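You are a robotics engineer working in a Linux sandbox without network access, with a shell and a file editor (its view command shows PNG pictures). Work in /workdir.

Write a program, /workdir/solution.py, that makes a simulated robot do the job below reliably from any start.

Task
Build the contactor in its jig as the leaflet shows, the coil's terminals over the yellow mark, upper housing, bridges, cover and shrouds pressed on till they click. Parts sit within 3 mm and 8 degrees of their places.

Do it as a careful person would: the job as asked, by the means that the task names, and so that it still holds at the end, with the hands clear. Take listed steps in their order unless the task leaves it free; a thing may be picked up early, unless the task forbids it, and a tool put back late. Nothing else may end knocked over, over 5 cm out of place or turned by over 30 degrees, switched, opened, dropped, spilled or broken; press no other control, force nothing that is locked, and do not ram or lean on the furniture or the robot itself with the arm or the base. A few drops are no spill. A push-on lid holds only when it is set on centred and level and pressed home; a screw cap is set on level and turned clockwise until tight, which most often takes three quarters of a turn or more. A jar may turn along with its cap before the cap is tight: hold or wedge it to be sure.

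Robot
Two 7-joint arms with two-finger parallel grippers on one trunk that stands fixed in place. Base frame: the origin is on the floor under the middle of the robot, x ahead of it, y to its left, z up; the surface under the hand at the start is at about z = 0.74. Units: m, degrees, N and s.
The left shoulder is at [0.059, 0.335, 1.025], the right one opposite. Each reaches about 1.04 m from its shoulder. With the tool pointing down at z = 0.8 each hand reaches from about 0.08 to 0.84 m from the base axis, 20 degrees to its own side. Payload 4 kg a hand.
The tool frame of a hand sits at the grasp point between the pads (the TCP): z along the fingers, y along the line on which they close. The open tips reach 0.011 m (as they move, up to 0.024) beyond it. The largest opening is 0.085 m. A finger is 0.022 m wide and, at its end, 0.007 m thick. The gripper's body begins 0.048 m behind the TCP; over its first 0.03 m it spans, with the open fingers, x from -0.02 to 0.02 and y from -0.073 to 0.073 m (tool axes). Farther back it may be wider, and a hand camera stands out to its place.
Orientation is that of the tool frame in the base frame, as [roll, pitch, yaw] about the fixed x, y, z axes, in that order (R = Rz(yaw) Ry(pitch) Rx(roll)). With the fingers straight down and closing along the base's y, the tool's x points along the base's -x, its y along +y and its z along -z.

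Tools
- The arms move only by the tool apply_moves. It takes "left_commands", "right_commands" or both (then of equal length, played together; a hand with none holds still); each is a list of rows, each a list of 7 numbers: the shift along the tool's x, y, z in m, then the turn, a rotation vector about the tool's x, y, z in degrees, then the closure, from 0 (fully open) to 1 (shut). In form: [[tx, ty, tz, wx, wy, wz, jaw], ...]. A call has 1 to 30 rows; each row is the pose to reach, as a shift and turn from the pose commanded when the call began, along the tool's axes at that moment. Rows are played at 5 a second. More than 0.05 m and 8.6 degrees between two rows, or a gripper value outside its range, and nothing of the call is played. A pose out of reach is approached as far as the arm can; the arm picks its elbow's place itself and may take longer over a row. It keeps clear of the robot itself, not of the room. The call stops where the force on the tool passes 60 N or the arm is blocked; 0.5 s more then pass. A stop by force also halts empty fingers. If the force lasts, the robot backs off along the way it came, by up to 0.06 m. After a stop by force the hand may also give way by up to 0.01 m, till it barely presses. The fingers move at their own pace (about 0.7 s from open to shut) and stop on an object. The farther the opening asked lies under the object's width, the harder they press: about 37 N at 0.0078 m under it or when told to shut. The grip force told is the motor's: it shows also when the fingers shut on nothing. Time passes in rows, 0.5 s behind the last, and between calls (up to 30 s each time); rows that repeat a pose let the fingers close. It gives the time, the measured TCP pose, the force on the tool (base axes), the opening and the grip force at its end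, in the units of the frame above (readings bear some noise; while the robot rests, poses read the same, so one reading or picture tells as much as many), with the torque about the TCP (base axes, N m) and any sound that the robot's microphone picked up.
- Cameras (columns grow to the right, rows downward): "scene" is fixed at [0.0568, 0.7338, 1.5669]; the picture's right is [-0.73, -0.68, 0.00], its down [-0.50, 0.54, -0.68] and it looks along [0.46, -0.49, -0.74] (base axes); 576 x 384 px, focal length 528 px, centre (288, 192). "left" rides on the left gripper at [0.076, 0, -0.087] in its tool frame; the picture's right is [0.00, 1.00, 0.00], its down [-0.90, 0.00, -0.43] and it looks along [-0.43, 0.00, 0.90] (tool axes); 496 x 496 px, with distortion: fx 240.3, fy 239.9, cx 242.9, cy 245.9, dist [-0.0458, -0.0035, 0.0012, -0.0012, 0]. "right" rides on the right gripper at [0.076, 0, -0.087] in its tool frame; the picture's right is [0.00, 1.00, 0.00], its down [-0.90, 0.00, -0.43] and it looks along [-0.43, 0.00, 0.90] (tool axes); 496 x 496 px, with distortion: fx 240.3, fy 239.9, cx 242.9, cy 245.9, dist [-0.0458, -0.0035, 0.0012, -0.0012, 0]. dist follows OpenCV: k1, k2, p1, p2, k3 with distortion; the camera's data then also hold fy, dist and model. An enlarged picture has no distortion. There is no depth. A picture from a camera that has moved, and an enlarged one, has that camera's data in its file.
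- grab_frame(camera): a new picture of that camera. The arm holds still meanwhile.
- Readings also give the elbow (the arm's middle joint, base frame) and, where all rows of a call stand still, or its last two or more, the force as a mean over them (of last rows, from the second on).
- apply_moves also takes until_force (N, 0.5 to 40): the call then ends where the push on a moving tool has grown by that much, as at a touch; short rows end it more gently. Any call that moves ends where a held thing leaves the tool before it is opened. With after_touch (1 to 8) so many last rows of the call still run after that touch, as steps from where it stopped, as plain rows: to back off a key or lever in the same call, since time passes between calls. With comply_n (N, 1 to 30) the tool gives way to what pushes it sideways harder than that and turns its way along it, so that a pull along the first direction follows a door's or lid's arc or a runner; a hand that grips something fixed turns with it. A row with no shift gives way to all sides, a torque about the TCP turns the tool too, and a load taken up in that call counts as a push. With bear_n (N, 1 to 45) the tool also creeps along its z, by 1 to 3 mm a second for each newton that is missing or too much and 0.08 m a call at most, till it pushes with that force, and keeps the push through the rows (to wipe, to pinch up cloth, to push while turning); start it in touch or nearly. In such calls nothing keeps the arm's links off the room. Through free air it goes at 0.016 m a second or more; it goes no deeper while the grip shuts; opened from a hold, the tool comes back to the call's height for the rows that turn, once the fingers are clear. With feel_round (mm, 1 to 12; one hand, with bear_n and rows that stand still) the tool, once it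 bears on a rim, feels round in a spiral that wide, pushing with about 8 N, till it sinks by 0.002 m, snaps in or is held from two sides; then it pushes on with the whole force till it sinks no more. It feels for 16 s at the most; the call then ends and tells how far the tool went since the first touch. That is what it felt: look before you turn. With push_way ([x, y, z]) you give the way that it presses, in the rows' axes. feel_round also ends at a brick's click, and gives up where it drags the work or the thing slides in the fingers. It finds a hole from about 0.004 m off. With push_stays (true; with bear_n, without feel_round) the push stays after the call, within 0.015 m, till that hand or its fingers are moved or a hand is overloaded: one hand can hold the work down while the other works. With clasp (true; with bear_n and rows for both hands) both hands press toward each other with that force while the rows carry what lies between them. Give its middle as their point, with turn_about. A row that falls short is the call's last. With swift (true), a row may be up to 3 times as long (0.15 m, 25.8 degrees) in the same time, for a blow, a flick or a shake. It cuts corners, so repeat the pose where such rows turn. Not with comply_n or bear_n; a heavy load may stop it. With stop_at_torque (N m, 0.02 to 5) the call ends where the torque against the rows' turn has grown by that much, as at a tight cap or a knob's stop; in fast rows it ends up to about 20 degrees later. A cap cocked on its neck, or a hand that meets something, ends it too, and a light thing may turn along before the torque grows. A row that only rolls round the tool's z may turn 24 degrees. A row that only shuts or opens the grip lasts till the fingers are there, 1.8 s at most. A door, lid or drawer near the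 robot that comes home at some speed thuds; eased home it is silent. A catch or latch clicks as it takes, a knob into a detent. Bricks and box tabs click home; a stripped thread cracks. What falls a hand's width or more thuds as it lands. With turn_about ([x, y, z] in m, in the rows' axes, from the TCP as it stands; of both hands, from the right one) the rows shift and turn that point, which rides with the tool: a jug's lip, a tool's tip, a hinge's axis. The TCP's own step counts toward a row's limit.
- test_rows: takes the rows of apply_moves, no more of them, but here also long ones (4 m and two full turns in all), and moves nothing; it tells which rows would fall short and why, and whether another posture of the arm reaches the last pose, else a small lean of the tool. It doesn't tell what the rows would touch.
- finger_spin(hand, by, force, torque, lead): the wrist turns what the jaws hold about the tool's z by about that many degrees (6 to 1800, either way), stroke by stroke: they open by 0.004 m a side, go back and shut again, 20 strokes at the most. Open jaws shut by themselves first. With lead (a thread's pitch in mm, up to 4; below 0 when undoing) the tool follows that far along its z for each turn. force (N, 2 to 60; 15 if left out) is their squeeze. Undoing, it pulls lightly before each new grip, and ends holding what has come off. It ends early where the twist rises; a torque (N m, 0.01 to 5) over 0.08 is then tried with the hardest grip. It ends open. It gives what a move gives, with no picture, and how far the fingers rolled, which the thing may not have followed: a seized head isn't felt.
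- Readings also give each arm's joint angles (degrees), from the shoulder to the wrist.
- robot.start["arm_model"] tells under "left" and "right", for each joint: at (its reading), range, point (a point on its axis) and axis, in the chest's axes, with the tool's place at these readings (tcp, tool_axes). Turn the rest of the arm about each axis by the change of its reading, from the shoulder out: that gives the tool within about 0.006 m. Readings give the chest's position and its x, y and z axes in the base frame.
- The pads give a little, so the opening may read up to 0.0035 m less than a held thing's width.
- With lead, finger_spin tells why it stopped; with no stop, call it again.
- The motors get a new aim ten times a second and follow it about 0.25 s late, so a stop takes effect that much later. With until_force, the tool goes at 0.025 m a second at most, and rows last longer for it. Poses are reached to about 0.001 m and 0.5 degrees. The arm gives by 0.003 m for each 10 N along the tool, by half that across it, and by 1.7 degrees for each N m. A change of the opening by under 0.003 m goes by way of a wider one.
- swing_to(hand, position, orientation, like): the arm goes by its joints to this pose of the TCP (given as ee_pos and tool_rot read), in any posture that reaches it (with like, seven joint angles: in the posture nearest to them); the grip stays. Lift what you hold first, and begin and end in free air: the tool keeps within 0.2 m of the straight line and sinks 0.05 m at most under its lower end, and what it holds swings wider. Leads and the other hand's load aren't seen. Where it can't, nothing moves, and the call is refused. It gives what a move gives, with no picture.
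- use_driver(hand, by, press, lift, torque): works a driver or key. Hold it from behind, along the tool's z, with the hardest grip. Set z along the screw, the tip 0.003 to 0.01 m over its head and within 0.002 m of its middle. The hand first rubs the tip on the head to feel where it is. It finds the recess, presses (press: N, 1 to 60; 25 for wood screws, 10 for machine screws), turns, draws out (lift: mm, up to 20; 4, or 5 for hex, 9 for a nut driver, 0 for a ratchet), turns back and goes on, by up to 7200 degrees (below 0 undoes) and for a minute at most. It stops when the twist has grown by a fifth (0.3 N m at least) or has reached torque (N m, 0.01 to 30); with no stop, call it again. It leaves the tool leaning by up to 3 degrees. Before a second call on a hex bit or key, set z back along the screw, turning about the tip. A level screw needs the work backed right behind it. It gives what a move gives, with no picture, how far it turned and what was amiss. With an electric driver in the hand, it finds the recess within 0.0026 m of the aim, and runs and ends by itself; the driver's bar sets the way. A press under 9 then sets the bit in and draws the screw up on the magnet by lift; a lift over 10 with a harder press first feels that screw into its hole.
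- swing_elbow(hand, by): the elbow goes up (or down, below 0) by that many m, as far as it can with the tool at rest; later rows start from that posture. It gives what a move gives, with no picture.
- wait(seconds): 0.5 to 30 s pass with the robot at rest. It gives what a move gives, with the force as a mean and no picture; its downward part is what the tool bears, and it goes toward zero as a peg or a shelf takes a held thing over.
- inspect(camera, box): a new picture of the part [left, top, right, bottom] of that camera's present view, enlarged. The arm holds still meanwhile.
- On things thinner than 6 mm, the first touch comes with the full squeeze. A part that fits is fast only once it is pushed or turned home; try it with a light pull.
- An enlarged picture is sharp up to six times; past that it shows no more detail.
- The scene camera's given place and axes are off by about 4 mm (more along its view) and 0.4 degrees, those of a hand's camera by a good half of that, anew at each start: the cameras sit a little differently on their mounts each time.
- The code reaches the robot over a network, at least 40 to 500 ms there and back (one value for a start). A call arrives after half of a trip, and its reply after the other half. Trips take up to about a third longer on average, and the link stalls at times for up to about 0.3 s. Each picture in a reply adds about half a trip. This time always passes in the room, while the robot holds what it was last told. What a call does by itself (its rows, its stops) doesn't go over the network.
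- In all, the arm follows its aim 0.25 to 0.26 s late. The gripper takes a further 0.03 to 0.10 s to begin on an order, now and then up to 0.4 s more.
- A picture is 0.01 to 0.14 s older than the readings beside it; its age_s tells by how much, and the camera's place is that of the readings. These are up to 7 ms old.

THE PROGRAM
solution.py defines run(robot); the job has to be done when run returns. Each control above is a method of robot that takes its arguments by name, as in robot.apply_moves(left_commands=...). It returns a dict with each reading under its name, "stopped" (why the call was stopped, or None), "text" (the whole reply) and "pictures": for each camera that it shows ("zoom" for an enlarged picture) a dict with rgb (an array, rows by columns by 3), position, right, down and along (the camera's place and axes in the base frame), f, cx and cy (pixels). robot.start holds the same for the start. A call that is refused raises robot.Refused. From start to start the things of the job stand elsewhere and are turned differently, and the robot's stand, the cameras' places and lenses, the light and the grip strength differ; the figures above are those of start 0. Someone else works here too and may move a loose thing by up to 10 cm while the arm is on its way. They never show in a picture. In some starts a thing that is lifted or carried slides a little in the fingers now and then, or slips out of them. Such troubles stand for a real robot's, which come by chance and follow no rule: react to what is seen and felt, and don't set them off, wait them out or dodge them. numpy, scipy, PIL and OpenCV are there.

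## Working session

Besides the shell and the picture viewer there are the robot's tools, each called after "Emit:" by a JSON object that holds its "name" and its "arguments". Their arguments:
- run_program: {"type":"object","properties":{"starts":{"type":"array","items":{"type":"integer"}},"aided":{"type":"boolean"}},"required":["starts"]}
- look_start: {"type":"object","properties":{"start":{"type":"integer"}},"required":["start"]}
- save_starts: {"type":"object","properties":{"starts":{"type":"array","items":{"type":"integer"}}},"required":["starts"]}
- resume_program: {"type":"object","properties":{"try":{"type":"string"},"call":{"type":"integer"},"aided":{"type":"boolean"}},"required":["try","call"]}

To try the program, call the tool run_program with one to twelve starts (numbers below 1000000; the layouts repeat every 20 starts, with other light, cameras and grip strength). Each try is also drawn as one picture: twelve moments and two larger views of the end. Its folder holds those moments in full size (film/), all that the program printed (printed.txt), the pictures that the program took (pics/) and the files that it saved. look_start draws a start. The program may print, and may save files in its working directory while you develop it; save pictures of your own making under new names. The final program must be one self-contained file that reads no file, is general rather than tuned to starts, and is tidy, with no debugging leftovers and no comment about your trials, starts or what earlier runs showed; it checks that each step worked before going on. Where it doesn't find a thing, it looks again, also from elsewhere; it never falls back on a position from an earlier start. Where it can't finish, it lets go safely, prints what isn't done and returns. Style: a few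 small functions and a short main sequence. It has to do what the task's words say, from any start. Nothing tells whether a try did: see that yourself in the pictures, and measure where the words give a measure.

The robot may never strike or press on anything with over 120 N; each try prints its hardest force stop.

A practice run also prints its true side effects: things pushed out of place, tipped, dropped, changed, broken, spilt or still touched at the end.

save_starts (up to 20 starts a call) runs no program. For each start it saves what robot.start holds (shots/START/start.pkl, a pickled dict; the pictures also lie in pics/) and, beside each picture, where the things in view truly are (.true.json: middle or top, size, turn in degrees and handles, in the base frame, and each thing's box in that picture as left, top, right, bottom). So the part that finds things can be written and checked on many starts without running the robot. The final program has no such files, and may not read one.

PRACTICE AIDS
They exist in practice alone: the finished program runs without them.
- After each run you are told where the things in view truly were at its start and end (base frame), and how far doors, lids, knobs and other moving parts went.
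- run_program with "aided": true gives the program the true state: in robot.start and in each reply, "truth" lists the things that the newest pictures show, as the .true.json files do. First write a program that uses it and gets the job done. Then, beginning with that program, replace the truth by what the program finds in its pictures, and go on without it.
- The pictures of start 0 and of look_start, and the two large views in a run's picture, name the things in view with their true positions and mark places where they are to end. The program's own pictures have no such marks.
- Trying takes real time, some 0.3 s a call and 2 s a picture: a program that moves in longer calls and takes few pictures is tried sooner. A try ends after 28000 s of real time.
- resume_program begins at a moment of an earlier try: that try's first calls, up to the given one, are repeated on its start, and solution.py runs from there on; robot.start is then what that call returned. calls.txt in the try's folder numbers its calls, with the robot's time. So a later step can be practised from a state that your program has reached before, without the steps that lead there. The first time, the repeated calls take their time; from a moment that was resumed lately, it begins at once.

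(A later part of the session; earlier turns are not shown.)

```bash
cd /workdir; cat src/c_vision.py
```

```text
# ------------------------------------------------------------------ vision

BINS = 12
MARGIN = 40
CLOSE = (3, 2.2, 1.6, 1.2, 0.9, 0.7, 0.6)
FREE = np.diag([0.3, 0.3, 0.3, 0.05, 0.05, 0.05])


class View:
    """An enlarged picture of a hand's camera."""

    def __init__(self, hand, picture):
        self.hand, self.tool, self.rgb = hand, hand.pose, picture["rgb"]
        self.f, self.centre = picture["f"], np.array([picture["cx"], picture["cy"]])
        self.size = np.array(self.rgb.shape[1::-1])

    @property
    def camera(self):
        return self.tool @ self.hand.mount

    def pixels(self, points):
        """Where points given in the camera's axes show."""
        return self.centre + self.f * points[..., :2] / np.maximum(points[..., 2:], 1)

    def off_middle(self, points):
        """How far from the picture's middle points show; 1 at its rim."""
        return abs(2 * self.pixels(carry(inv(self.camera), points)) / self.size - 1).max(-1)

    def screened(self, points, screens):
        """Which points lie behind the screens, given as (boxes, pose)."""
        behind = np.zeros(len(points), bool)
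        for boxes, pose in screens:
            local = carry(inv(pose), np.vstack([points[~behind], self.camera[:3, 3]]))
            behind[~behind] = hidden(local[:-1], local[-1], boxes)
        return behind

    def painted_over(self, patches):
        """A copy in which the patches, each given by its corners, are filled in from their surroundings."""
        view, mask = copy(self), np.zeros(self.rgb.shape[:2], np.uint8)
        for corners in patches:
            cv2.fillConvexPoly(mask, cv2.convexHull(np.int32(self.pixels(carry(inv(self.camera), corners)))), 1)
        view.rgb = cv2.inpaint(self.rgb, mask, 2, cv2.INPAINT_TELEA)
        return view

    @lru_cache(16)
    def blurred(self, sigma):
        return cv2.GaussianBlur(np.sqrt(self.rgb / np.float32(255) + 0.01), (0, 0), sigma)

    def colours(self):
        """A mask for each of the COLOURS."""
        red, green, blue = np.moveaxis(np.log((cv2.blur(self.rgb, (3, 3)) + 8.0) / (self.hand.white + 8)), 2, 0)
        tone = np.dstack([np.degrees(np.arctan2(green - blue, red - green)), np.hypot(green - blue, red - green), green])
        return [cv2.inRange(tone, span[::2], span[1::2]) / np.float32(255) for span in COLOURS.values()]

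    @lru_cache(48)
    def cues(self, cell):
        """Coarse maps, so many pixels to a cell, of edges in BINS directions and of colours."""
        sigma = max(0.7, cell / 4)
        gx, gy = (cv2.Scharr(self.blurred(sigma), -1, *way, scale=sigma / 32) for way in ((1, 0), (0, 1)))
        power, cos, sin = (part.sum(2) for part in (gx * gx + gy * gy, gy * gy - gx * gx, -2 * gx * gy))
        ways = [np.maximum(cos * np.cos(a) + sin * np.sin(a), 0) ** 2 / (power + 0.014 ** 2) ** 2
                for a in np.linspace(0, 2 * np.pi, BINS, endpoint=False, dtype=np.float32)]
        maps = np.array([cv2.resize(m, None, fx=1 / cell, fy=1 / cell, interpolation=cv2.INTER_AREA)
                         for m in ways + self.colours()])
        maps[:BINS] -= maps[:BINS].mean(0)
        maps = np.array([cv2.GaussianBlur(cv2.dilate(m, np.ones((3, 3))), (0, 0), 0.8) for m in maps])
        maps[BINS:] = 2 * maps[BINS:] - 2
        return np.pad(np.int8(maps * 60), [(0, 0)] + 2 * [(2 * MARGIN,) * 2])

    def rate(self, shape, poses, shifts, grain):
        """How well the shape matches at each pose, moved by each shift, to within about the grain."""
        to_camera = inv(self.camera)
        local = to_camera @ poses
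        middle = carry(local[0], [shape.middle])
        cell = max(2, round(grain * self.f / middle[0, 2]))
        maps = self.cues(cell)
        sight = ((inv(local)[:, :3, 3] - shape.middle) @ SIGHTS.T).argmax(1)
        edges, faces = (sample[sight] for sample in shape.samples)
        at = self.pixels(carry(local, np.hstack([shape.edges[edges], shape.faces[faces]])))
        way = self.pixels(carry(local, shape.edges[edges] + shape.along[edges])) - at[:, :edges.shape[1]]
        layer = np.hstack([np.rint(np.arctan2(way[..., 1], way[..., 0]) * BINS / np.pi) % BINS, BINS + shape.paint[faces]])
        at = np.clip((at + 0.5) // cell + 2 * MARGIN, MARGIN, np.array(maps.shape[:0:-1]) - MARGIN - 1)
        moved = np.rint((self.pixels(middle + shifts @ to_camera[:3, :3].T) - self.pixels(middle)) / cell)
        index = (layer * maps[0].size + at @ [1, maps.shape[2]]).astype(int)
        offset = (np.clip(moved, -MARGIN, MARGIN) @ [1, maps.shape[2]]).astype(int)
        return np.array([maps.take(row[:, None] + offset).sum(0, np.int16) for row in index]) / (60 * edges.shape[1])

    def edge_near(self, at, normal, reach):
        """Offset along each normal of the best edge within reach (in pixels), and its strength from 0 to 1."""
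        sigma = max(0.8, round(reach / 4) / 2)
        steps, pitch = np.linspace(-reach, reach, 25, retstep=True)
        lines = at[:, None] + steps[:, None] * normal[:, None]
        aside = 2.5 * sigma * normal[:, None, ::-1] * [1, -1]
        profile = sum(cv2.remap(self.blurred(sigma), np.float32(lines + k * aside), None, cv2.INTER_LINEAR,
                                borderMode=cv2.BORDER_REPLICATE) for k in (-1, 0, 1))
        slope = norm(profile[:, 2:] - profile[:, :-2], axis=2) * sigma / (6 * pitch)
        before, here, after = slope[:, :-2], slope[:, 1:-1], slope[:, 2:]
        peak = here * ((here > before) & (here >= after))
        offset = steps[2:-2] + pitch * np.clip((before - after) / (2 * (before - 2 * here + after) - 1e-9), -0.5, 0.5)
        best = np.arange(len(at)), (peak / (peak + 0.03) * np.exp(-1.5 * (steps[2:-2] / reach) ** 2)).argmax(1)
        return offset[best], peak[best] ** 2 / (peak[best] ** 2 + 0.012 ** 2)

    def terms(self, shape, pose, reach, screens=()):
        """Rows for each edge point that shows: its miss, its weight, and how it follows the shape and the camera."""
        local = inv(self.camera) @ pose
        points, along = carry(local, shape.edges), shape.along @ local[:3, :3].T
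        at, plane = self.pixels(points), np.cross(unit(points), along)
        shown = (norm(plane, axis=1) > 0.3) & (at > 3).all(1) & (at < self.size - 4).all(1)
        shown[shown] = ~self.screened(carry(pose, shape.edges[shown]), [(shape.boxes, pose), *screens])
        if shown.sum() < 5:
            return np.zeros((0, 14))
        points, at, plane = points[shown], at[shown], unit(plane[shown])
        offset, weight = self.edge_near(at, unit(plane[:, :2]), reach * self.f / points[:, 2].mean())
        miss = offset * norm(plane[:, :2], axis=1) * points[:, 2] / self.f
        push = plane @ local[:3, :3]
        return np.c_[miss, weight, push, np.radians(np.cross(shape.edges[shown] - shape.middle, push)),
                     -plane, np.radians(np.cross(plane, points))]


def solve(terms, reach, stiffness):
    """The step that best removes the misses, caring little for those that do not agree."""
    miss, slopes, step = terms[:, 0], terms[:, 2:2 + len(stiffness)], np.zeros(len(stiffness))
    for _ in range(5):
        weighted = slopes.T * terms[:, 1] / (1 + ((miss - slopes @ step) / (0.3 * reach)) ** 2)
        step = np.linalg.solve(weighted @ slopes + stiffness, weighted @ miss)
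    return step


def nudged(shape, pose, step):
    """The pose after a step about the shape's middle."""
    return pose @ frame(*shape.middle) @ twist(step) @ frame(*-shape.middle)


def refine(views, shape, pose, reaches=CLOSE, screens=(), stiffness=FREE):
    """The pose near by that fits the pictures best, and the share of the shape's edges that are then found."""
    for reach in reaches:
        terms = np.vstack([view.terms(shape, pose, reach, screens) for view in views])
        pose = nudged(shape, pose, solve(terms, reach, stiffness))
    return pose, terms[:, 1] @ np.exp(-(2 * terms[:, 0] / reach) ** 2) / (len(terms) + 5)


def confined(way):
    """A stiffness that allows no shift along a direction, and no turn but about it."""
    across = np.outer(way, way)
    return FREE + 1e6 * np.block([[across, 0 * across], [0 * across, np.eye(3) - across]])


@cache
def attitudes(shape, tilt, grain, tipped=False):
    """Poses of the shape with its lowest point at the origin: upright or, if tipped, on any face; tilted up to so much."""
    step = min(24, np.degrees(3.5 * grain / shape.radius))
    poses = [frame(yaw=yaw) for yaw in np.arange(0, 360 / shape.turns, step / 1.5)]
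    faces = shape.ups if tipped else UP[None]
    for up in [*faces[faces[:, 2] < 1], *sphere(step)[1:]]:
        if angle(faces, up).min() <= tilt + 0.1 and bearing(up) % 360 < 360 / shape.turns:
            poses += [frame(yaw=yaw) @ raised(up) for yaw in np.arange(0, 360, step)]
    poses = np.array(poses)
    poses[:, :2, 3] = -carry(poses, [shape.middle])[:, 0, :2]
    poses[:, 2, 3] = -carry(poses, shape.corners)[..., 2].min(1)
    return poses


def best_poses(views, shape, poses, shifts, grain, count=1):
    """The shifted poses that match the pictures best, as (score, pose), no two turned alike."""
    scores = sum(view.rate(shape, poses, shifts, grain) for view in views) / len(views)
    tops, found = scores.max(1), []
    for _ in range(count):
        k = tops.argmax()
        found.append((tops[k], shifted(poses[k], shifts[scores[k].argmax()])))
        tops[np.einsum("nij,ij->n", poses[:, :3, :3], poses[k, :3, :3]) > 2.7] = -1
    return found


def judged(views, name, pose, reaches=CLOSE, screens=(), stiffness=FREE):
    """The thing that fits the pictures near a pose, scored by its edges and colours."""
    shape = SHAPES[name]
    pose, share = refine(views, shape, pose, reaches, screens, stiffness)
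    match = np.mean([view.rate(shape, pose[None], np.zeros((1, 3)), reaches[-1]) for view in views])
    return Thing(name, pose, (share + match) / 2)


def ranked(things):
    return sorted(things, key=lambda thing: -thing.score)


def scan_large(views, name, turns, places, grain):
    """Likely poses of something that spans several pictures, given its turns and places 25 mm apart."""
    shifts = lattice((-10, 10, -10, 10, 0, 0), grain)
    found = []
    for place in places:
        near = sorted(views, key=lambda view: view.off_middle([place]))[:4]
        (score, pose), = best_poses(near, SHAPES[name], frame(*place) @ turns, shifts, grain)
        found.append(Thing(name, pose, score))
    return ranked(found)


def scan(tiles, name, places, tilt, tipped, count, screens=()):
    """Likely poses of a part in pictures from high up, given places 40 mm apart."""
    def search(place, views, turns, heights, count):
        shifts = lattice((-19.5, 19.5, -19.5, 19.5, *heights), (2.8, 2.8, 8))
        return best_poses(views, shape, frame(*place) @ turns, shifts, 1.4, count)

    shape, cells = SHAPES[name], []
    upright, tilted = attitudes(shape, 0, 1.6, tipped), attitudes(shape, tilt, 1.6, tipped)
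    aside = np.array([tile.off_middle(places) + tile.screened(places, screens) for tile in tiles]).T
    for place, off in zip(places, aside):
        views = [tiles[k] for k in np.argsort(off)[:2] if off[k] < max(0.9, off.min() + 0.01)]
        if off.min() < 1:
            cells.append((search(place, views[:1], upright, (4, 4), 1)[0][0], place, views))
    return ranked(judged(views, name, pose, CLOSE[:5]) for _, place, views in sorted(cells, key=lambda cell: -cell[0])[:count]
                  for _, pose in search(place, views, tilted, (0, 8), 3))


def laid_flat(shape, pose, floor):
    """The pose turned onto its nearest face and set on a floor."""
    up = pose[2, :3]
    level = nudged(shape, pose, [0, 0, 0, *turning(shape.ups[(shape.ups @ up).argmax()], up)])
    return shifted(level, UP * (floor - carry(level, shape.corners)[:, 2].min()))


def polished(views, thing, ways, stiffness=FREE):
    """The best of the fits that begin a step aside, since close edges are easily taken for each other."""
    return ranked([thing] + [judged(views, thing.name, shifted(thing.pose, way), CLOSE[3:], stiffness=stiffness)
                             for way in ways])[0]


def sharpened(views, thing):
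    """The best fit within 3 mm and 8 degrees, found by trying all."""
    turns = np.array([nudged(thing.shape, thing.pose, [0, 0, 0, *turn]) for turn in lattice((-8, 8, -8, 8, -2, 2), 2)])
    (_, pose), = best_poses(views, thing.shape, turns, lattice((-3, 3) * 3, 1), 0.6)
    return ranked([thing, judged(views, thing.name, pose, CLOSE[3:])])[0]


def right_way_round(views, bobbin):
    """The bobbin as it is or turned half round, whichever has its terminals where the pictures show yellow."""
    def yellow(pose):
        points = carry(pose, lattice((-12, 12, -27, -18, 27, 27), 1))
        masks = [view.colours()[list(COLOURS).index("yellow")] for view in views]
        return sum(cv2.remap(mask, np.float32([view.pixels(carry(inv(view.camera), points))]), None, cv2.INTER_LINEAR).sum()
                   for view, mask in zip(views, masks))

    note("yellow", yellow(bobbin.pose), yellow(bobbin.pose @ frame(yaw=180)))
    return judged(views, "bobbin", max((bobbin.pose, bobbin.pose @ frame(yaw=180)), key=yellow), CLOSE[3:])


def floor_under(part, mats):
    """The height of the floor that a part would lie flat on; None at a mat's edge, where it may lean."""
    def on_mat(points):
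        return max(mat.depth_of(points * [1, 1, 0] + (TABLE + 4) * UP).max() for mat in mats)

    pose = laid_flat(part.shape, part.pose, TABLE)
    edges = carry(pose, part.shape.edges)
    if on_mat(carry(pose, [part.shape.mass_centre])) > 2:
        return TABLE + 8
    return TABLE if on_mat(edges[edges[:, 2] < TABLE + 8]) < -1 else None


def pin_down(views, part, tilt, mats):
    """A part that is known to within about 10 mm, measured from close pictures."""
    name, shape, foot = part.name, part.shape, carry(part.pose, part.shape.corners)[:, 2].min()
    low, high = (foot - 22, foot + 12) if foot > TABLE + 20 else (TABLE - 1, TABLE + 9 + 8 * part.tipped)
    grain = max(1.0, shape.radius / 30)
    turns = frame(*part.middle[:2], (low + high) / 2) @ attitudes(shape, tilt, grain, part.tipped)
    shifts = lattice((-11, 11, -11, 11, (low - high) / 2, (high - low) / 2), 2 * grain)
    starts = best_poses(views, shape, turns, shifts, grain, 6)
    best = ranked(judged(views, name, pose) for _, pose in starts)[0]
    if name == "bobbin":
        best = right_way_round(views, best)
    best = polished(views, sharpened(views, best), 1.5 * sphere(60))
    floor = floor_under(best, mats)
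    flat = [laid_flat(shape, best.pose, height) for height in ([floor] if floor else [TABLE, TABLE + 8])]
    flat = ranked(judged(views, name, pose, stiffness=confined(pose[2, :3])) for pose in flat)[0]
    flat = polished(views, flat, lattice((-1.2, 1.2, -1.2, 1.2, 0, 0), 1.2), confined(flat.pose[2, :3]))
    note("flat", floor, flat.score, best.score)
    return flat if flat.score > best.score - (0.1 if floor else 0) else best


def loose_terms(view, shape, pose):
    """Terms for a pose that may be 10 mm off, by way of the pose that fits this view alone."""
    (_, own), = best_poses([view], shape, pose[None], lattice((-12, 12, -12, 12, 0, 0), 1), 1.5)
    own = refine([view], shape, own, CLOSE[:5])[0]
    terms = view.terms(shape, own, 1)
    terms[:, 0] += terms[:, 2:8] @ between(pose @ frame(*shape.middle), own @ frame(*shape.middle))
    return terms


def calibrate(hand, views, jig):
    """Correct the hand camera's place from pictures of the jig, and give the jig as this hand sees it."""
    pose = laid_flat(jig.shape, jig.pose, TABLE)
    for reach in (6, 4, 2, 1.5, 1, 1, 0.7, 0.7):
        terms = [loose_terms(view, jig.shape, pose) if reach > 3 else view.terms(jig.shape, pose, reach) for view in views]
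        step = solve(np.vstack(terms), reach, block_diag(confined(UP), FREE))
        pose, hand.mount = nudged(jig.shape, pose, step[:6]), hand.mount @ twist(step[6:])
    return judged(views, jig.name, pose, CLOSE[-2:], stiffness=confined(UP))
```

```bash
cd /workdir; cat src/d_hand.py src/e_bench.py
```

```text
# ------------------------------------------------------------------ hands

MOUNT = frame(76, 0, -86.5, yaw=90, roll=-25.49)
FULL = 85.0
NOTHING = np.zeros((0, 3))
EASY_JOINTS = [0, 5, 0, 100, 0, 75, 0]
# An arm with its elbow up: shoulder to wrist, the wrist's bend (below 0 backward), its last joint, and all its roll.
Posture = namedtuple("Posture", "stretch bend turn roll")


def tip_reach(opening):
    """How far the fingertips reach beyond the TCP."""
    return np.sqrt(57.15 ** 2 - (opening / 2 - 5.2) ** 2) - 32.8


def finger_boxes(opening):
    """The fingertips, and with room to spare the rest of the fingers, in the tool's axes."""
    y, z = opening / 2, tip_reach(opening)
    return np.reshape(both((-11, 11, y, y + 7, z - 7, z)) + both((-11, 11, y, y + 14, z - 38, z - 8))
                      + both((-21, 21, 0, min(y + 36, 76), -45, z - 38)), (-1, 3, 2))


def finger_points(opening):
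    return np.vstack([lattice(box, step) for box, step in zip(finger_boxes(opening), [(2.4, 3.5, 7)] * 2 + [(5.5, 7, 6)] * 2)])


def hand_points(opening):
    """Points that outline a hand, in the tool's axes."""
    body = [(-24, 24, -77, 77, -90, -43), (-66, 50, -48, 48, -210, -76), (50, 107, -22, 22, -125, -75),
            (30, 88, -50, 50, -170, -118)]
    return np.vstack([finger_points(opening), *(lattice(box, 14) for box in finger_boxes(opening)[4:]),
                      *(lattice(box, 24) for box in body)])


def clearance(points, things, enough=20):
    """The least distance of each set of points from the table and the things, as far as it is under enough."""
    flat = points.reshape(-1, 3)
    room = np.minimum(flat[:, 2] - TABLE, enough)
    for thing in things:
        corners = carry(thing.pose, thing.shape.corners)
        near = np.flatnonzero(flat[:, 2] < corners[:, 2].max() + enough)
        near = near[((flat[near] > corners.min(0) - enough) & (flat[near] < corners.max(0) + enough)).all(1)]
        room[near] = np.minimum(room[near], -thing.hull_depth_of(flat[near]))
    return room.reshape(points.shape[:-1]).min(-1)


def state_of(pose):
    """A tool pose as position, heading and lean."""
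    lean = turning(-UP, pose[:3, 2])
    return np.r_[pose[:3, 3], bearing((twist([0, 0, 0, *-lean]) @ pose)[:3, 0]), lean]


class Hand:
    """One arm with its gripper and camera."""

    def __init__(self, robot, side):
        self.robot, self.side = robot, side
        self.sign = 1 if side == "left" else -1
        self.shoulder = np.array([60, 335 * self.sign, 1025])
        self.rest = put(tool(self.sign * 30), (330, self.sign * 540, 1050))
        self.mount, self.lens = MOUNT, robot.start["pictures"][side]
        pixels = self.lens["rgb"].reshape(-1, 3)
        self.white = np.median(pixels[pixels[:, 1] >= np.percentile(pixels[:, 1], 60)], axis=0)
        self.opening = FULL
        self.load, self.heard = NOTHING, ""
        self.read(robot.start)

    def read(self, reply):
        roll, pitch, yaw = reply[self.side + "_tool_rot"]
        self.pose = frame(*np.multiply(reply[self.side + "_ee_pos"], 1000), yaw, pitch, roll)
        self.width = reply[self.side + "_gripper_width"] * 1000
        self.force = np.array(reply[self.side + "_ft_force"])
        self.joints = reply[self.side + "_joint angles"]
        self.roll = -self.sign * (self.joints[4] + self.joints[6])
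        self.heard += reply.get("heard") or ""
        return reply

    def wrist(self, pose):
        return pose[:3, 3] - 309.5 * pose[:3, 2] - self.shoulder

    def across(self, pose):
        """The level axis about which a lean of the tool bends the wrist further."""
        return unit(np.cross(UP, self.wrist(pose)))

    def posture(self, pose):
        stretch, across = norm(self.wrist(pose)), self.across(pose)
        drop = np.degrees(np.arccos(np.clip((stretch ** 2 + 314.3 ** 2 - 420.8 ** 2) / (628.6 * stretch), -1, 1)))
        forearm = twist([0, 0, 0, *across * drop])[:3, :3] @ unit(self.wrist(pose))
        swivel = pose[:3, 2] @ np.c_[np.cross(across, forearm), across]
        way = 1 if abs(bearing(swivel)) < 100 else -1
        turn = bearing(way * forearm @ pose[:3, :3])
        return Posture(stretch, way * angle(forearm, pose[:3, 2]), turn, turn - bearing(way * swivel))

    def strain(self, pose):
        """A cost for poses near the arm's limits; infinite beyond them."""
        stretch, bend, turn, roll = self.posture(pose)
        if not (255 < stretch < 726 and 18 < abs(bend) < 110 and abs(turn) < 160):
            return np.inf
        return max(0, stretch - 700) / 4 + max(0, abs(turn) - 110, abs(roll) - 110) / 3 + max(0, 35 - bend) / 2

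    def play(self, poses, step=45, **options):
        """Go through the poses in rows of at most a step, with the present opening."""
        while True:
            path = [pose for a, b in zip([self.pose, *poses], poses) for pose in stepped(a, b, step)]
            rows = [[*(between(self.pose, pose) / [1000, 1000, 1000, 1, 1, 1]).tolist(), 1 - self.opening / FULL]
                    for pose in path[:30]]
            reply = self.read(self.robot.apply_moves(**{self.side + "_commands": rows}, **options))
            poses = path[30:]
            if reply["stopped"] or not poses:
                return reply

    def slide(self, goal, step=30, **options):
        """Go straight to a pose near by."""
        return self.play([goal], step, **options)

    def settle(self, goal, within=0.4):
        """Correct the pose in damped steps, since the joints stick and overshoot."""
        for _ in range(8):
            way = between(self.pose, goal)
            if norm((goal - self.pose)[:2, 3]) < within and norm(way[:3]) < 1.5 and norm(way[3:]) < 0.6:
                break
            self.slide(self.pose @ twist(way * (0.9 if norm(way[:3]) > 2.5 else 0.45)))

    def set_opening(self, opening):
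        self.opening = float(np.clip(opening, 0, FULL))
        return self.play([self.pose])

    def ends(self, goal):
        """The states (position, heading, lean) now and at a goal, turning the way that the wrist allows."""
        def overrun(ends):
            rolls = [self.posture(self.pose_of(state)).roll for state in np.linspace(*ends, 40)]
            return round(abs(np.unwrap([self.roll, *rolls], period=360)[-1] - rolls[-1]))

        ends = np.array([state_of(self.pose), state_of(goal)])
        ends[1, 3] = ends[0, 3] + wrap(ends[1, 3] - ends[0, 3])
        return min((ends + np.outer([0, turn], np.eye(7)[3]) for turn in (0, 360, -360)), key=overrun)

    def within_reach(self, pose):
        """The pose, drawn in or out till the arm reaches it."""
        wrist = self.wrist(pose)
        level = np.sqrt(max(np.clip(norm(wrist), 255, 728) ** 2 - wrist[2] ** 2, 1))
        return shifted(pose, np.r_[unit(wrist[:2]) * level - wrist[:2], 0])

    def pose_of(self, state):
        return self.within_reach(put(tool(state[3], state[4:]), state[:3]))

    def eased(self, state, bend, points, room, things):
        """A state leant till the wrist has so much bend, and raised till the hand's points have so much room."""
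        while self.posture(self.pose_of(state)).bend < bend:
            state[4:] += 2 * self.across(self.pose_of(state))
        while clearance(carry(self.pose_of(state), points), things) < room:
            state[2] += 8
            if state[2] > 1150:
                raise Trouble("no free way for the %s hand" % self.side)
        return state

    def route(self, goal, things):
        """Poses that lead to the goal over the things in the way; with a load, as low as is safe."""
        def divided(a, b):
            count = max(norm((b - a)[:3]) / pace, (abs(b - a)[3] + norm((b - a)[4:])) / 7, 0.1)
            return np.linspace(a, b, int(np.ceil(count)) + 1)

        points = np.vstack([hand_points(max(self.opening, self.width)), self.load])
        pace = 25 if len(self.load) else 35
        ends, bends = self.ends(goal), [self.posture(pose).bend for pose in (self.pose, goal)]
        states = divided(*ends)
        if len(self.load):
            states[:, 2] = ends[:, 2].min()
        for state in states[1:-1]:
            far = norm((ends - state) * [1, 1, 0, 2, 2, 2, 2], axis=1)
            state[:] = self.eased(state, min(35, *(bends + far / 8)), points, min(17, *far), things)
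        states[[0, -1], 2] = ends[:, 2]
        states[:, 2] = maximum_filter1d(states[:, 2], 3)
        corners = [ends[0], *states, ends[1]]
        return [self.pose_of(state) for a, b in zip(corners, corners[1:]) if norm(b - a) > 0.5
                for state in divided(a, b)[1:]]

    def head_for(self, goal, things):
        """Follow a route; gives how far the goal is still off."""
        stopped = self.play(self.route(goal, things) + [goal])["stopped"]
        if stopped:
            raise Trouble("the %s hand was stopped (%s)" % (self.side, stopped))
        return norm(between(self.pose, goal))

    def untangle(self, things):
        """Rise, and swing by the joints to the place of rest, into an easy posture."""
        high = shifted(self.pose, UP * (self.rest - self.pose)[2, 3])
        self.play([self.within_reach(high)])
        self.head_for(put(self.rest, (high + self.rest)[:3, 3] / 2), things)
        note("untangle", self.side, np.array(self.joints), self.pose[:3, 3])
        if self.pose[2, 3] > self.rest[2, 3] - 80:
            with suppress(self.robot.Refused):
                self.read(self.robot.swing_to(hand=self.side, position=(self.rest[:3, 3] / 1000).tolist(),
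                                              orientation=[180, 0, self.sign * 30], like=EASY_JOINTS))
        note("untangled", self.side, np.array(self.joints), self.pose[:3, 3])

    def travel(self, goal, things, within=8):
        """Go to a pose, mending a wrist that is bent backward, an elbow that has strayed or an arm that is stuck."""
        if self.joints[5] < 0 and not len(self.load):
            self.untangle(things)
        self.head_for(goal, things)
        roomy = not len(self.load) and clearance(carry(self.pose, hand_points(FULL)), things, 40) > 35
        if roomy and abs(self.joints[2]) > 35:
            self.read(self.robot.swing_elbow(hand=self.side, by=0.3))
            note("swung", between(self.pose, goal), self.joints[2])
        if norm(between(self.pose, goal)) > 8 and self.head_for(goal, things) > within:
            self.untangle(things)
            if self.head_for(goal, things) > within:
                raise Trouble("the %s hand did not get there" % self.side)

    def park(self, things):
        if norm(between(self.pose, self.rest)) > 20:
            self.travel(self.rest, things, 100)

    def picture(self, box):
        """An enlarged picture of a box of the camera's view."""
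        box = [int(np.clip(edge, 0, 496)) for edge in box]
        reply = self.robot.inspect(camera=self.side, box=box)
        self.heard += reply.get("heard") or ""
        return View(self, reply["pictures"]["zoom"])

    def picture_of(self, point, radius):
        """An enlarged picture of a ball around a point."""
        x, y, z = carry(inv(self.pose @ self.mount), [point])[0]
        spread = 1 + self.lens["dist"][0] * (x * x + y * y) / z ** 2
        u, v = self.lens["cx"] + self.lens["f"] * spread * x / z, self.lens["cy"] + self.lens["f"] * spread * y / z
        half = max(42, self.lens["f"] * radius * norm([x, y, z]) / z ** 2)
        return self.picture([u - half, v - half, u + half, v + half])

    def view_from(self, pose, point, radius, things):
        """Go to a pose, or as near as the arm gets, and picture a ball around a point."""
        self.travel(pose, things, 100)
        return self.picture_of(point, radius)

    def vantage(self, point, spots, things, leans=(0, 12, 24), headings=range(0, 360, 20)):
        """The handiest tool poses, all turned alike, that have the point at the given spots of the tool frame."""
        outward = unit(np.cross(point - self.shoulder, UP))
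        options = []
        for heading, lean in product(headings, {*leans, *np.negative(leans)}):
            turned = tool(heading, outward * lean)
            poses = [put(turned, point - turned[:3, :3] @ spot) for spot in spots]
            swing = abs(self.posture(poses[0]).roll - self.roll)
            options.append((max(map(self.strain, poses)) + abs(lean) + swing / 15, poses))
        for cost, poses in sorted(options, key=lambda option: option[0]):
            if cost < np.inf and all(clearance(carry(pose, hand_points(FULL)), things) > 15 for pose in poses):
                return poses
        return []


# ------------------------------------------------------------------ the bench

# The loose parts: how many there are, how far they may lie tilted, and the least score of a close look.
Kind = namedtuple("Kind", "count tilt score")
KIT = {"core": Kind(1, 18, 0.32), "bobbin": Kind(1, 18, 0.32), "spring": Kind(1, 30, 0.44),
       "armature": Kind(1, 18, 0.32), "housing": Kind(1, 18, 0.35), "contact": Kind(6, 180, 0.34),
       "bridge": Kind(3, 60, 0.38), "cover": Kind(1, 18, 0.4), "shroud": Kind(2, 18, 0.37)}

WHOLE_TABLE = lattice((260, 900, -620, 620, TABLE, TABLE), 40)
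# Views of the jig: the hand's turn and lean, and where the jig is in the tool's axes.
CALIBRATION = [(-90, 0, (10, 85, 120)), (-90, 0, (10, -85, 120)), (-30, 0, (40, 0, 290)), (0, 18, (-10, 0, 110)),
               (0, 0, (110, 0, 110)), (90, 0, (10, 85, 120)), (90, 0, (10, -85, 120)), (90, 22, (70, 20, 130))]


class Bench:
    """What stands on the table, as far as the hands have seen it."""

    def __init__(self, robot):
        self.robot, self.hands, self.move = robot, [Hand(robot, "left"), Hand(robot, "right")], None
        self.leaflet, self.mats, self.built, self.loose = None, [], [], []
        self.last_look, self.misses, self.tried = [], [], []

    def things(self, but=None):
        return [thing for thing in [self.leaflet, *self.mats, *self.built, *self.loose] if thing and thing is not but]

    def use(self, hand):
        """Get the other hand out of this one's way."""
        for other in self.hands:
            if other is not hand:
                other.park(self.things())
        return hand

    def tile(self, hand, x, y):
        """A picture of a patch of the table from above the leaflet's height."""
        point = np.array([x, y, TABLE])
        poses = hand.vantage(point, [(52, 0, 315)], self.things(), headings=range(-60, 61, 20))
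        return [hand.view_from(pose, point, 160, self.things()) for pose in poses]

    def survey(self):
        """Pictures of the whole table, and one wide picture of the far side from each hand."""
        tiles, wide = [], []
        for hand in self.hands:
            self.use(hand)
            for row, y in enumerate((525, 315, 105)):
                for x in (360, 560, 760)[::(-1) ** row]:
                    tiles += self.tile(hand, x, y * hand.sign)
            wide.append(hand.picture([0, 0, 496, 496]))
        return tiles, wide

    def find_furniture(self, tiles, wide):
        def facing(roll, step):
            return np.array([frame(yaw=yaw, roll=roll) for yaw in np.arange(-116, -63, step)])

        places = lattice((550, 950, -400, 400, TABLE, TABLE), 25)
        pose = scan_large(wide, "leaflet", facing(60.5, 2), places, 5)[0].pose
        self.leaflet = judged(wide, "leaflet", pose, (12, 9, 6, 4, 3), stiffness=confined(pose[2, :3]))
        mats = scan_large(tiles, "mat", facing(0, 2), lattice((375, 750, -500, 500, TABLE, TABLE), 25), 4)
        for mat in mats[0], next(mat for mat in mats if norm(mat.middle - mats[0].middle) > 300):
            self.mats.append(judged(tiles, "mat", mat.pose, (6, 4, 3, 2), stiffness=confined(UP)))
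        places = lattice((400, 720, -280, 280, TABLE, TABLE), 40)
        self.built = scan(tiles, "base", places, 0, False, 3)[:1]

    def calibrate(self, hand, tiles):
        """Look at the jig from several sides and heights, to learn how the hand's camera sits on its mount."""
        jig = self.built[0]
        views = [tile for tile in tiles if tile.hand is hand and tile.off_middle([jig.middle]) < 0.9]
        ahead = bearing(jig.middle - hand.shoulder)
        for turn, lean, spot in CALIBRATION:
            headings = ahead + turn * hand.sign + np.array([-15, 0, 15])
            for pose in hand.vantage(jig.middle, [spot], self.things(), (lean, lean + 8, lean + 16), headings):
                views.append(hand.view_from(pose, jig.middle, 90, self.things()))
        self.built[0] = calibrate(hand, views, jig)

    def refit_mats(self, tiles):
        for mat in self.mats:
            mat.pose = refine(tiles, mat.shape, mat.pose, (4, 3, 2, 1.5), stiffness=confined(UP))[0]

    def on_table(self, places):
        """Those of the places on the table that nothing known stands on."""
        return places[np.all([thing.depth_of(places + 10 * UP) < (-12 if thing.name == "leaflet" else 10)
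                              for thing in self.things() if thing.name != "mat"], axis=0)]

    def on_work(self):
        """Places on the jig and on what is built in it."""
        points = carry(self.built[0].pose, lattice((-72, 72, -48, 48, -2, 110), (24, 24, 4)))
        solid = np.any([thing.hull_depth_of(points) > -1 for thing in self.built], axis=0)
        return points[solid & ~np.roll(solid, -1)]

    def stands_free(self, part):
        """Whether a part seems to lie clear of the known things."""
        return all(thing.depth_of(part.column).max() < -3 for thing in [self.leaflet, *self.built, *self.loose])

    def is_possible(self, part):
        """Whether a part is neither a fitted one of its kind, nor sunk in the work, nor where grasps found nothing."""
        sunk = np.max([thing.hull_depth_of(carry(part.pose, part.shape.edges)) for thing in self.built], axis=0) > 2
        fitted = any(thing.name == part.name and thing.depth_of([part.middle]) > 0 for thing in self.built)
        misses = sum(miss.name == part.name and norm(miss.middle - part.middle) < 6 for miss in self.misses)
        return sunk.mean() < 0.25 and not fitted and misses < 3

    def doubtful(self, part):
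        """Whether the letters of a mat's label, or a fitted part of the same kind, could pass for this part."""
        spots = [carry(inv(mat.pose), [part.middle])[0] for mat in self.mats]
        return (part.name in ("core", "shroud") and any(abs(x) < 62 and abs(y + 130) < 10 for x, y, _ in spots)
                or any(thing.name == part.name and thing.depth_of(part.column).max() > -5 for thing in self.built))

    def candidates(self, tiles, names, places, tipped=False):
        """Parts of these names that seem to lie at the places, the likeliest first; if tipped, on any face."""
        screens = [(self.leaflet.shape.hull, self.leaflet.pose)]
        passes = [(tiles, False)]
        if tipped:  # a label's rims and letters would pass for parts that lie on their sides
            labels = [carry(mat.pose, lattice((-62, 62, -138, -123, 8, 8), 200)) for mat in self.mats]
            passes.append(([tile.painted_over(labels) for tile in tiles], True))
        found = [Thing(name, part.pose, part.score, tipped) for name, (views, any_face) in product(names, passes)
                 for part in scan(views, name, places, KIT[name].tilt, any_face, 10 + 4 * KIT[name].count, screens)]
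        return sorted((part for part in found if part.score > 0.4), key=lambda part: self.doubtful(part) / 6 - part.score)

    def take_stock(self, tiles):
        """Find the loose parts, the plainest to see first."""
        for names in ("armature", "bobbin", "cover", "housing"), ("bridge", "contact", "spring", "shroud"), ("core",):
            for part in self.candidates(tiles, names, self.on_table(WHOLE_TABLE)):
                if sum(other.name == part.name for other in self.loose) < KIT[part.name].count and self.stands_free(part):
                    self.loose.append(part)

    def look_at(self, hand, point, radius):
        """Two close pictures of a ball around a point, from different sides."""
        for farther in np.array([1, 1.5, 2.2]) * max(1, radius / 60):
            poses = hand.vantage(point, [(15, 65, 85 * farther), (70, -60, 90 * farther)], self.things())
            if poses:
                return [hand.view_from(pose, point, radius, self.things()) for pose in poses]
        raise Trouble("the %s hand finds no place to look from" % hand.side)

    def nearest_hand(self, point):
        return self.use(min(self.hands, key=lambda hand: norm(point - hand.shoulder)))

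    def measure(self, part):
        """Correct a part's pose by a close look; gives whether it is there."""
        views = self.look_at(self.nearest_hand(part.middle), part.middle, part.shape.radius + 18)
        seen = pin_down(views, part, KIT[part.name].tilt, self.mats)
        note("close", part, seen)
        there = seen.score > KIT[part.name].score and self.is_possible(seen)
        if there:
            part.pose, part.score = seen.pose, seen.score
            self.loose = [part] + [other for other in self.loose if other is not part and part.depth_of(other.column).max() < 0]
        return there

    def haunts(self, point):
        """Tiles, places and a test for a missing part: around a point if one is given, on the table, on the work."""
        if point is not None:
            places = lattice((-120, 120, -120, 120, TABLE, TABLE), 40) + point * [1, 1, 0]
            yield self.tile(self.nearest_hand(point), *point[:2]), self.on_table(places), self.stands_free
        tiles = self.survey()[0]
        yield tiles, self.on_table(WHOLE_TABLE), self.stands_free
        yield tiles, self.on_work(), self.is_possible

    def search(self, name, point):
        """Find a missing part, however it lies."""
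        for tiles, places, plausible in self.haunts(point):
            tried = []
            note("search", name, point, len(tiles), len(places))
            for part in self.candidates(tiles, [name], places, True):
                if len(tried) < 4 and plausible(part) and all(norm(part.middle - spot) > 12 for spot in tried):
                    tried.append(part.middle)
                    if self.measure(part):
                        return part
        raise Trouble("no %s is to be seen" % name)

    def locate(self, name):
        """A loose part of this name, measured closely: one that was lost, else the nearest to the jig."""
        def turn_of(part):
            return part.failures * 1000 + norm(part.middle - self.built[0].middle) if part.score > 0 else 0

        part = min((part for part in self.loose if part.name == name), key=turn_of, default=None)
        if part is None:
            return self.search(name, None)
        if part.score > 0 and self.measure(part):
            return part
        self.loose.remove(part)
        return self.search(name, part.middle)
```

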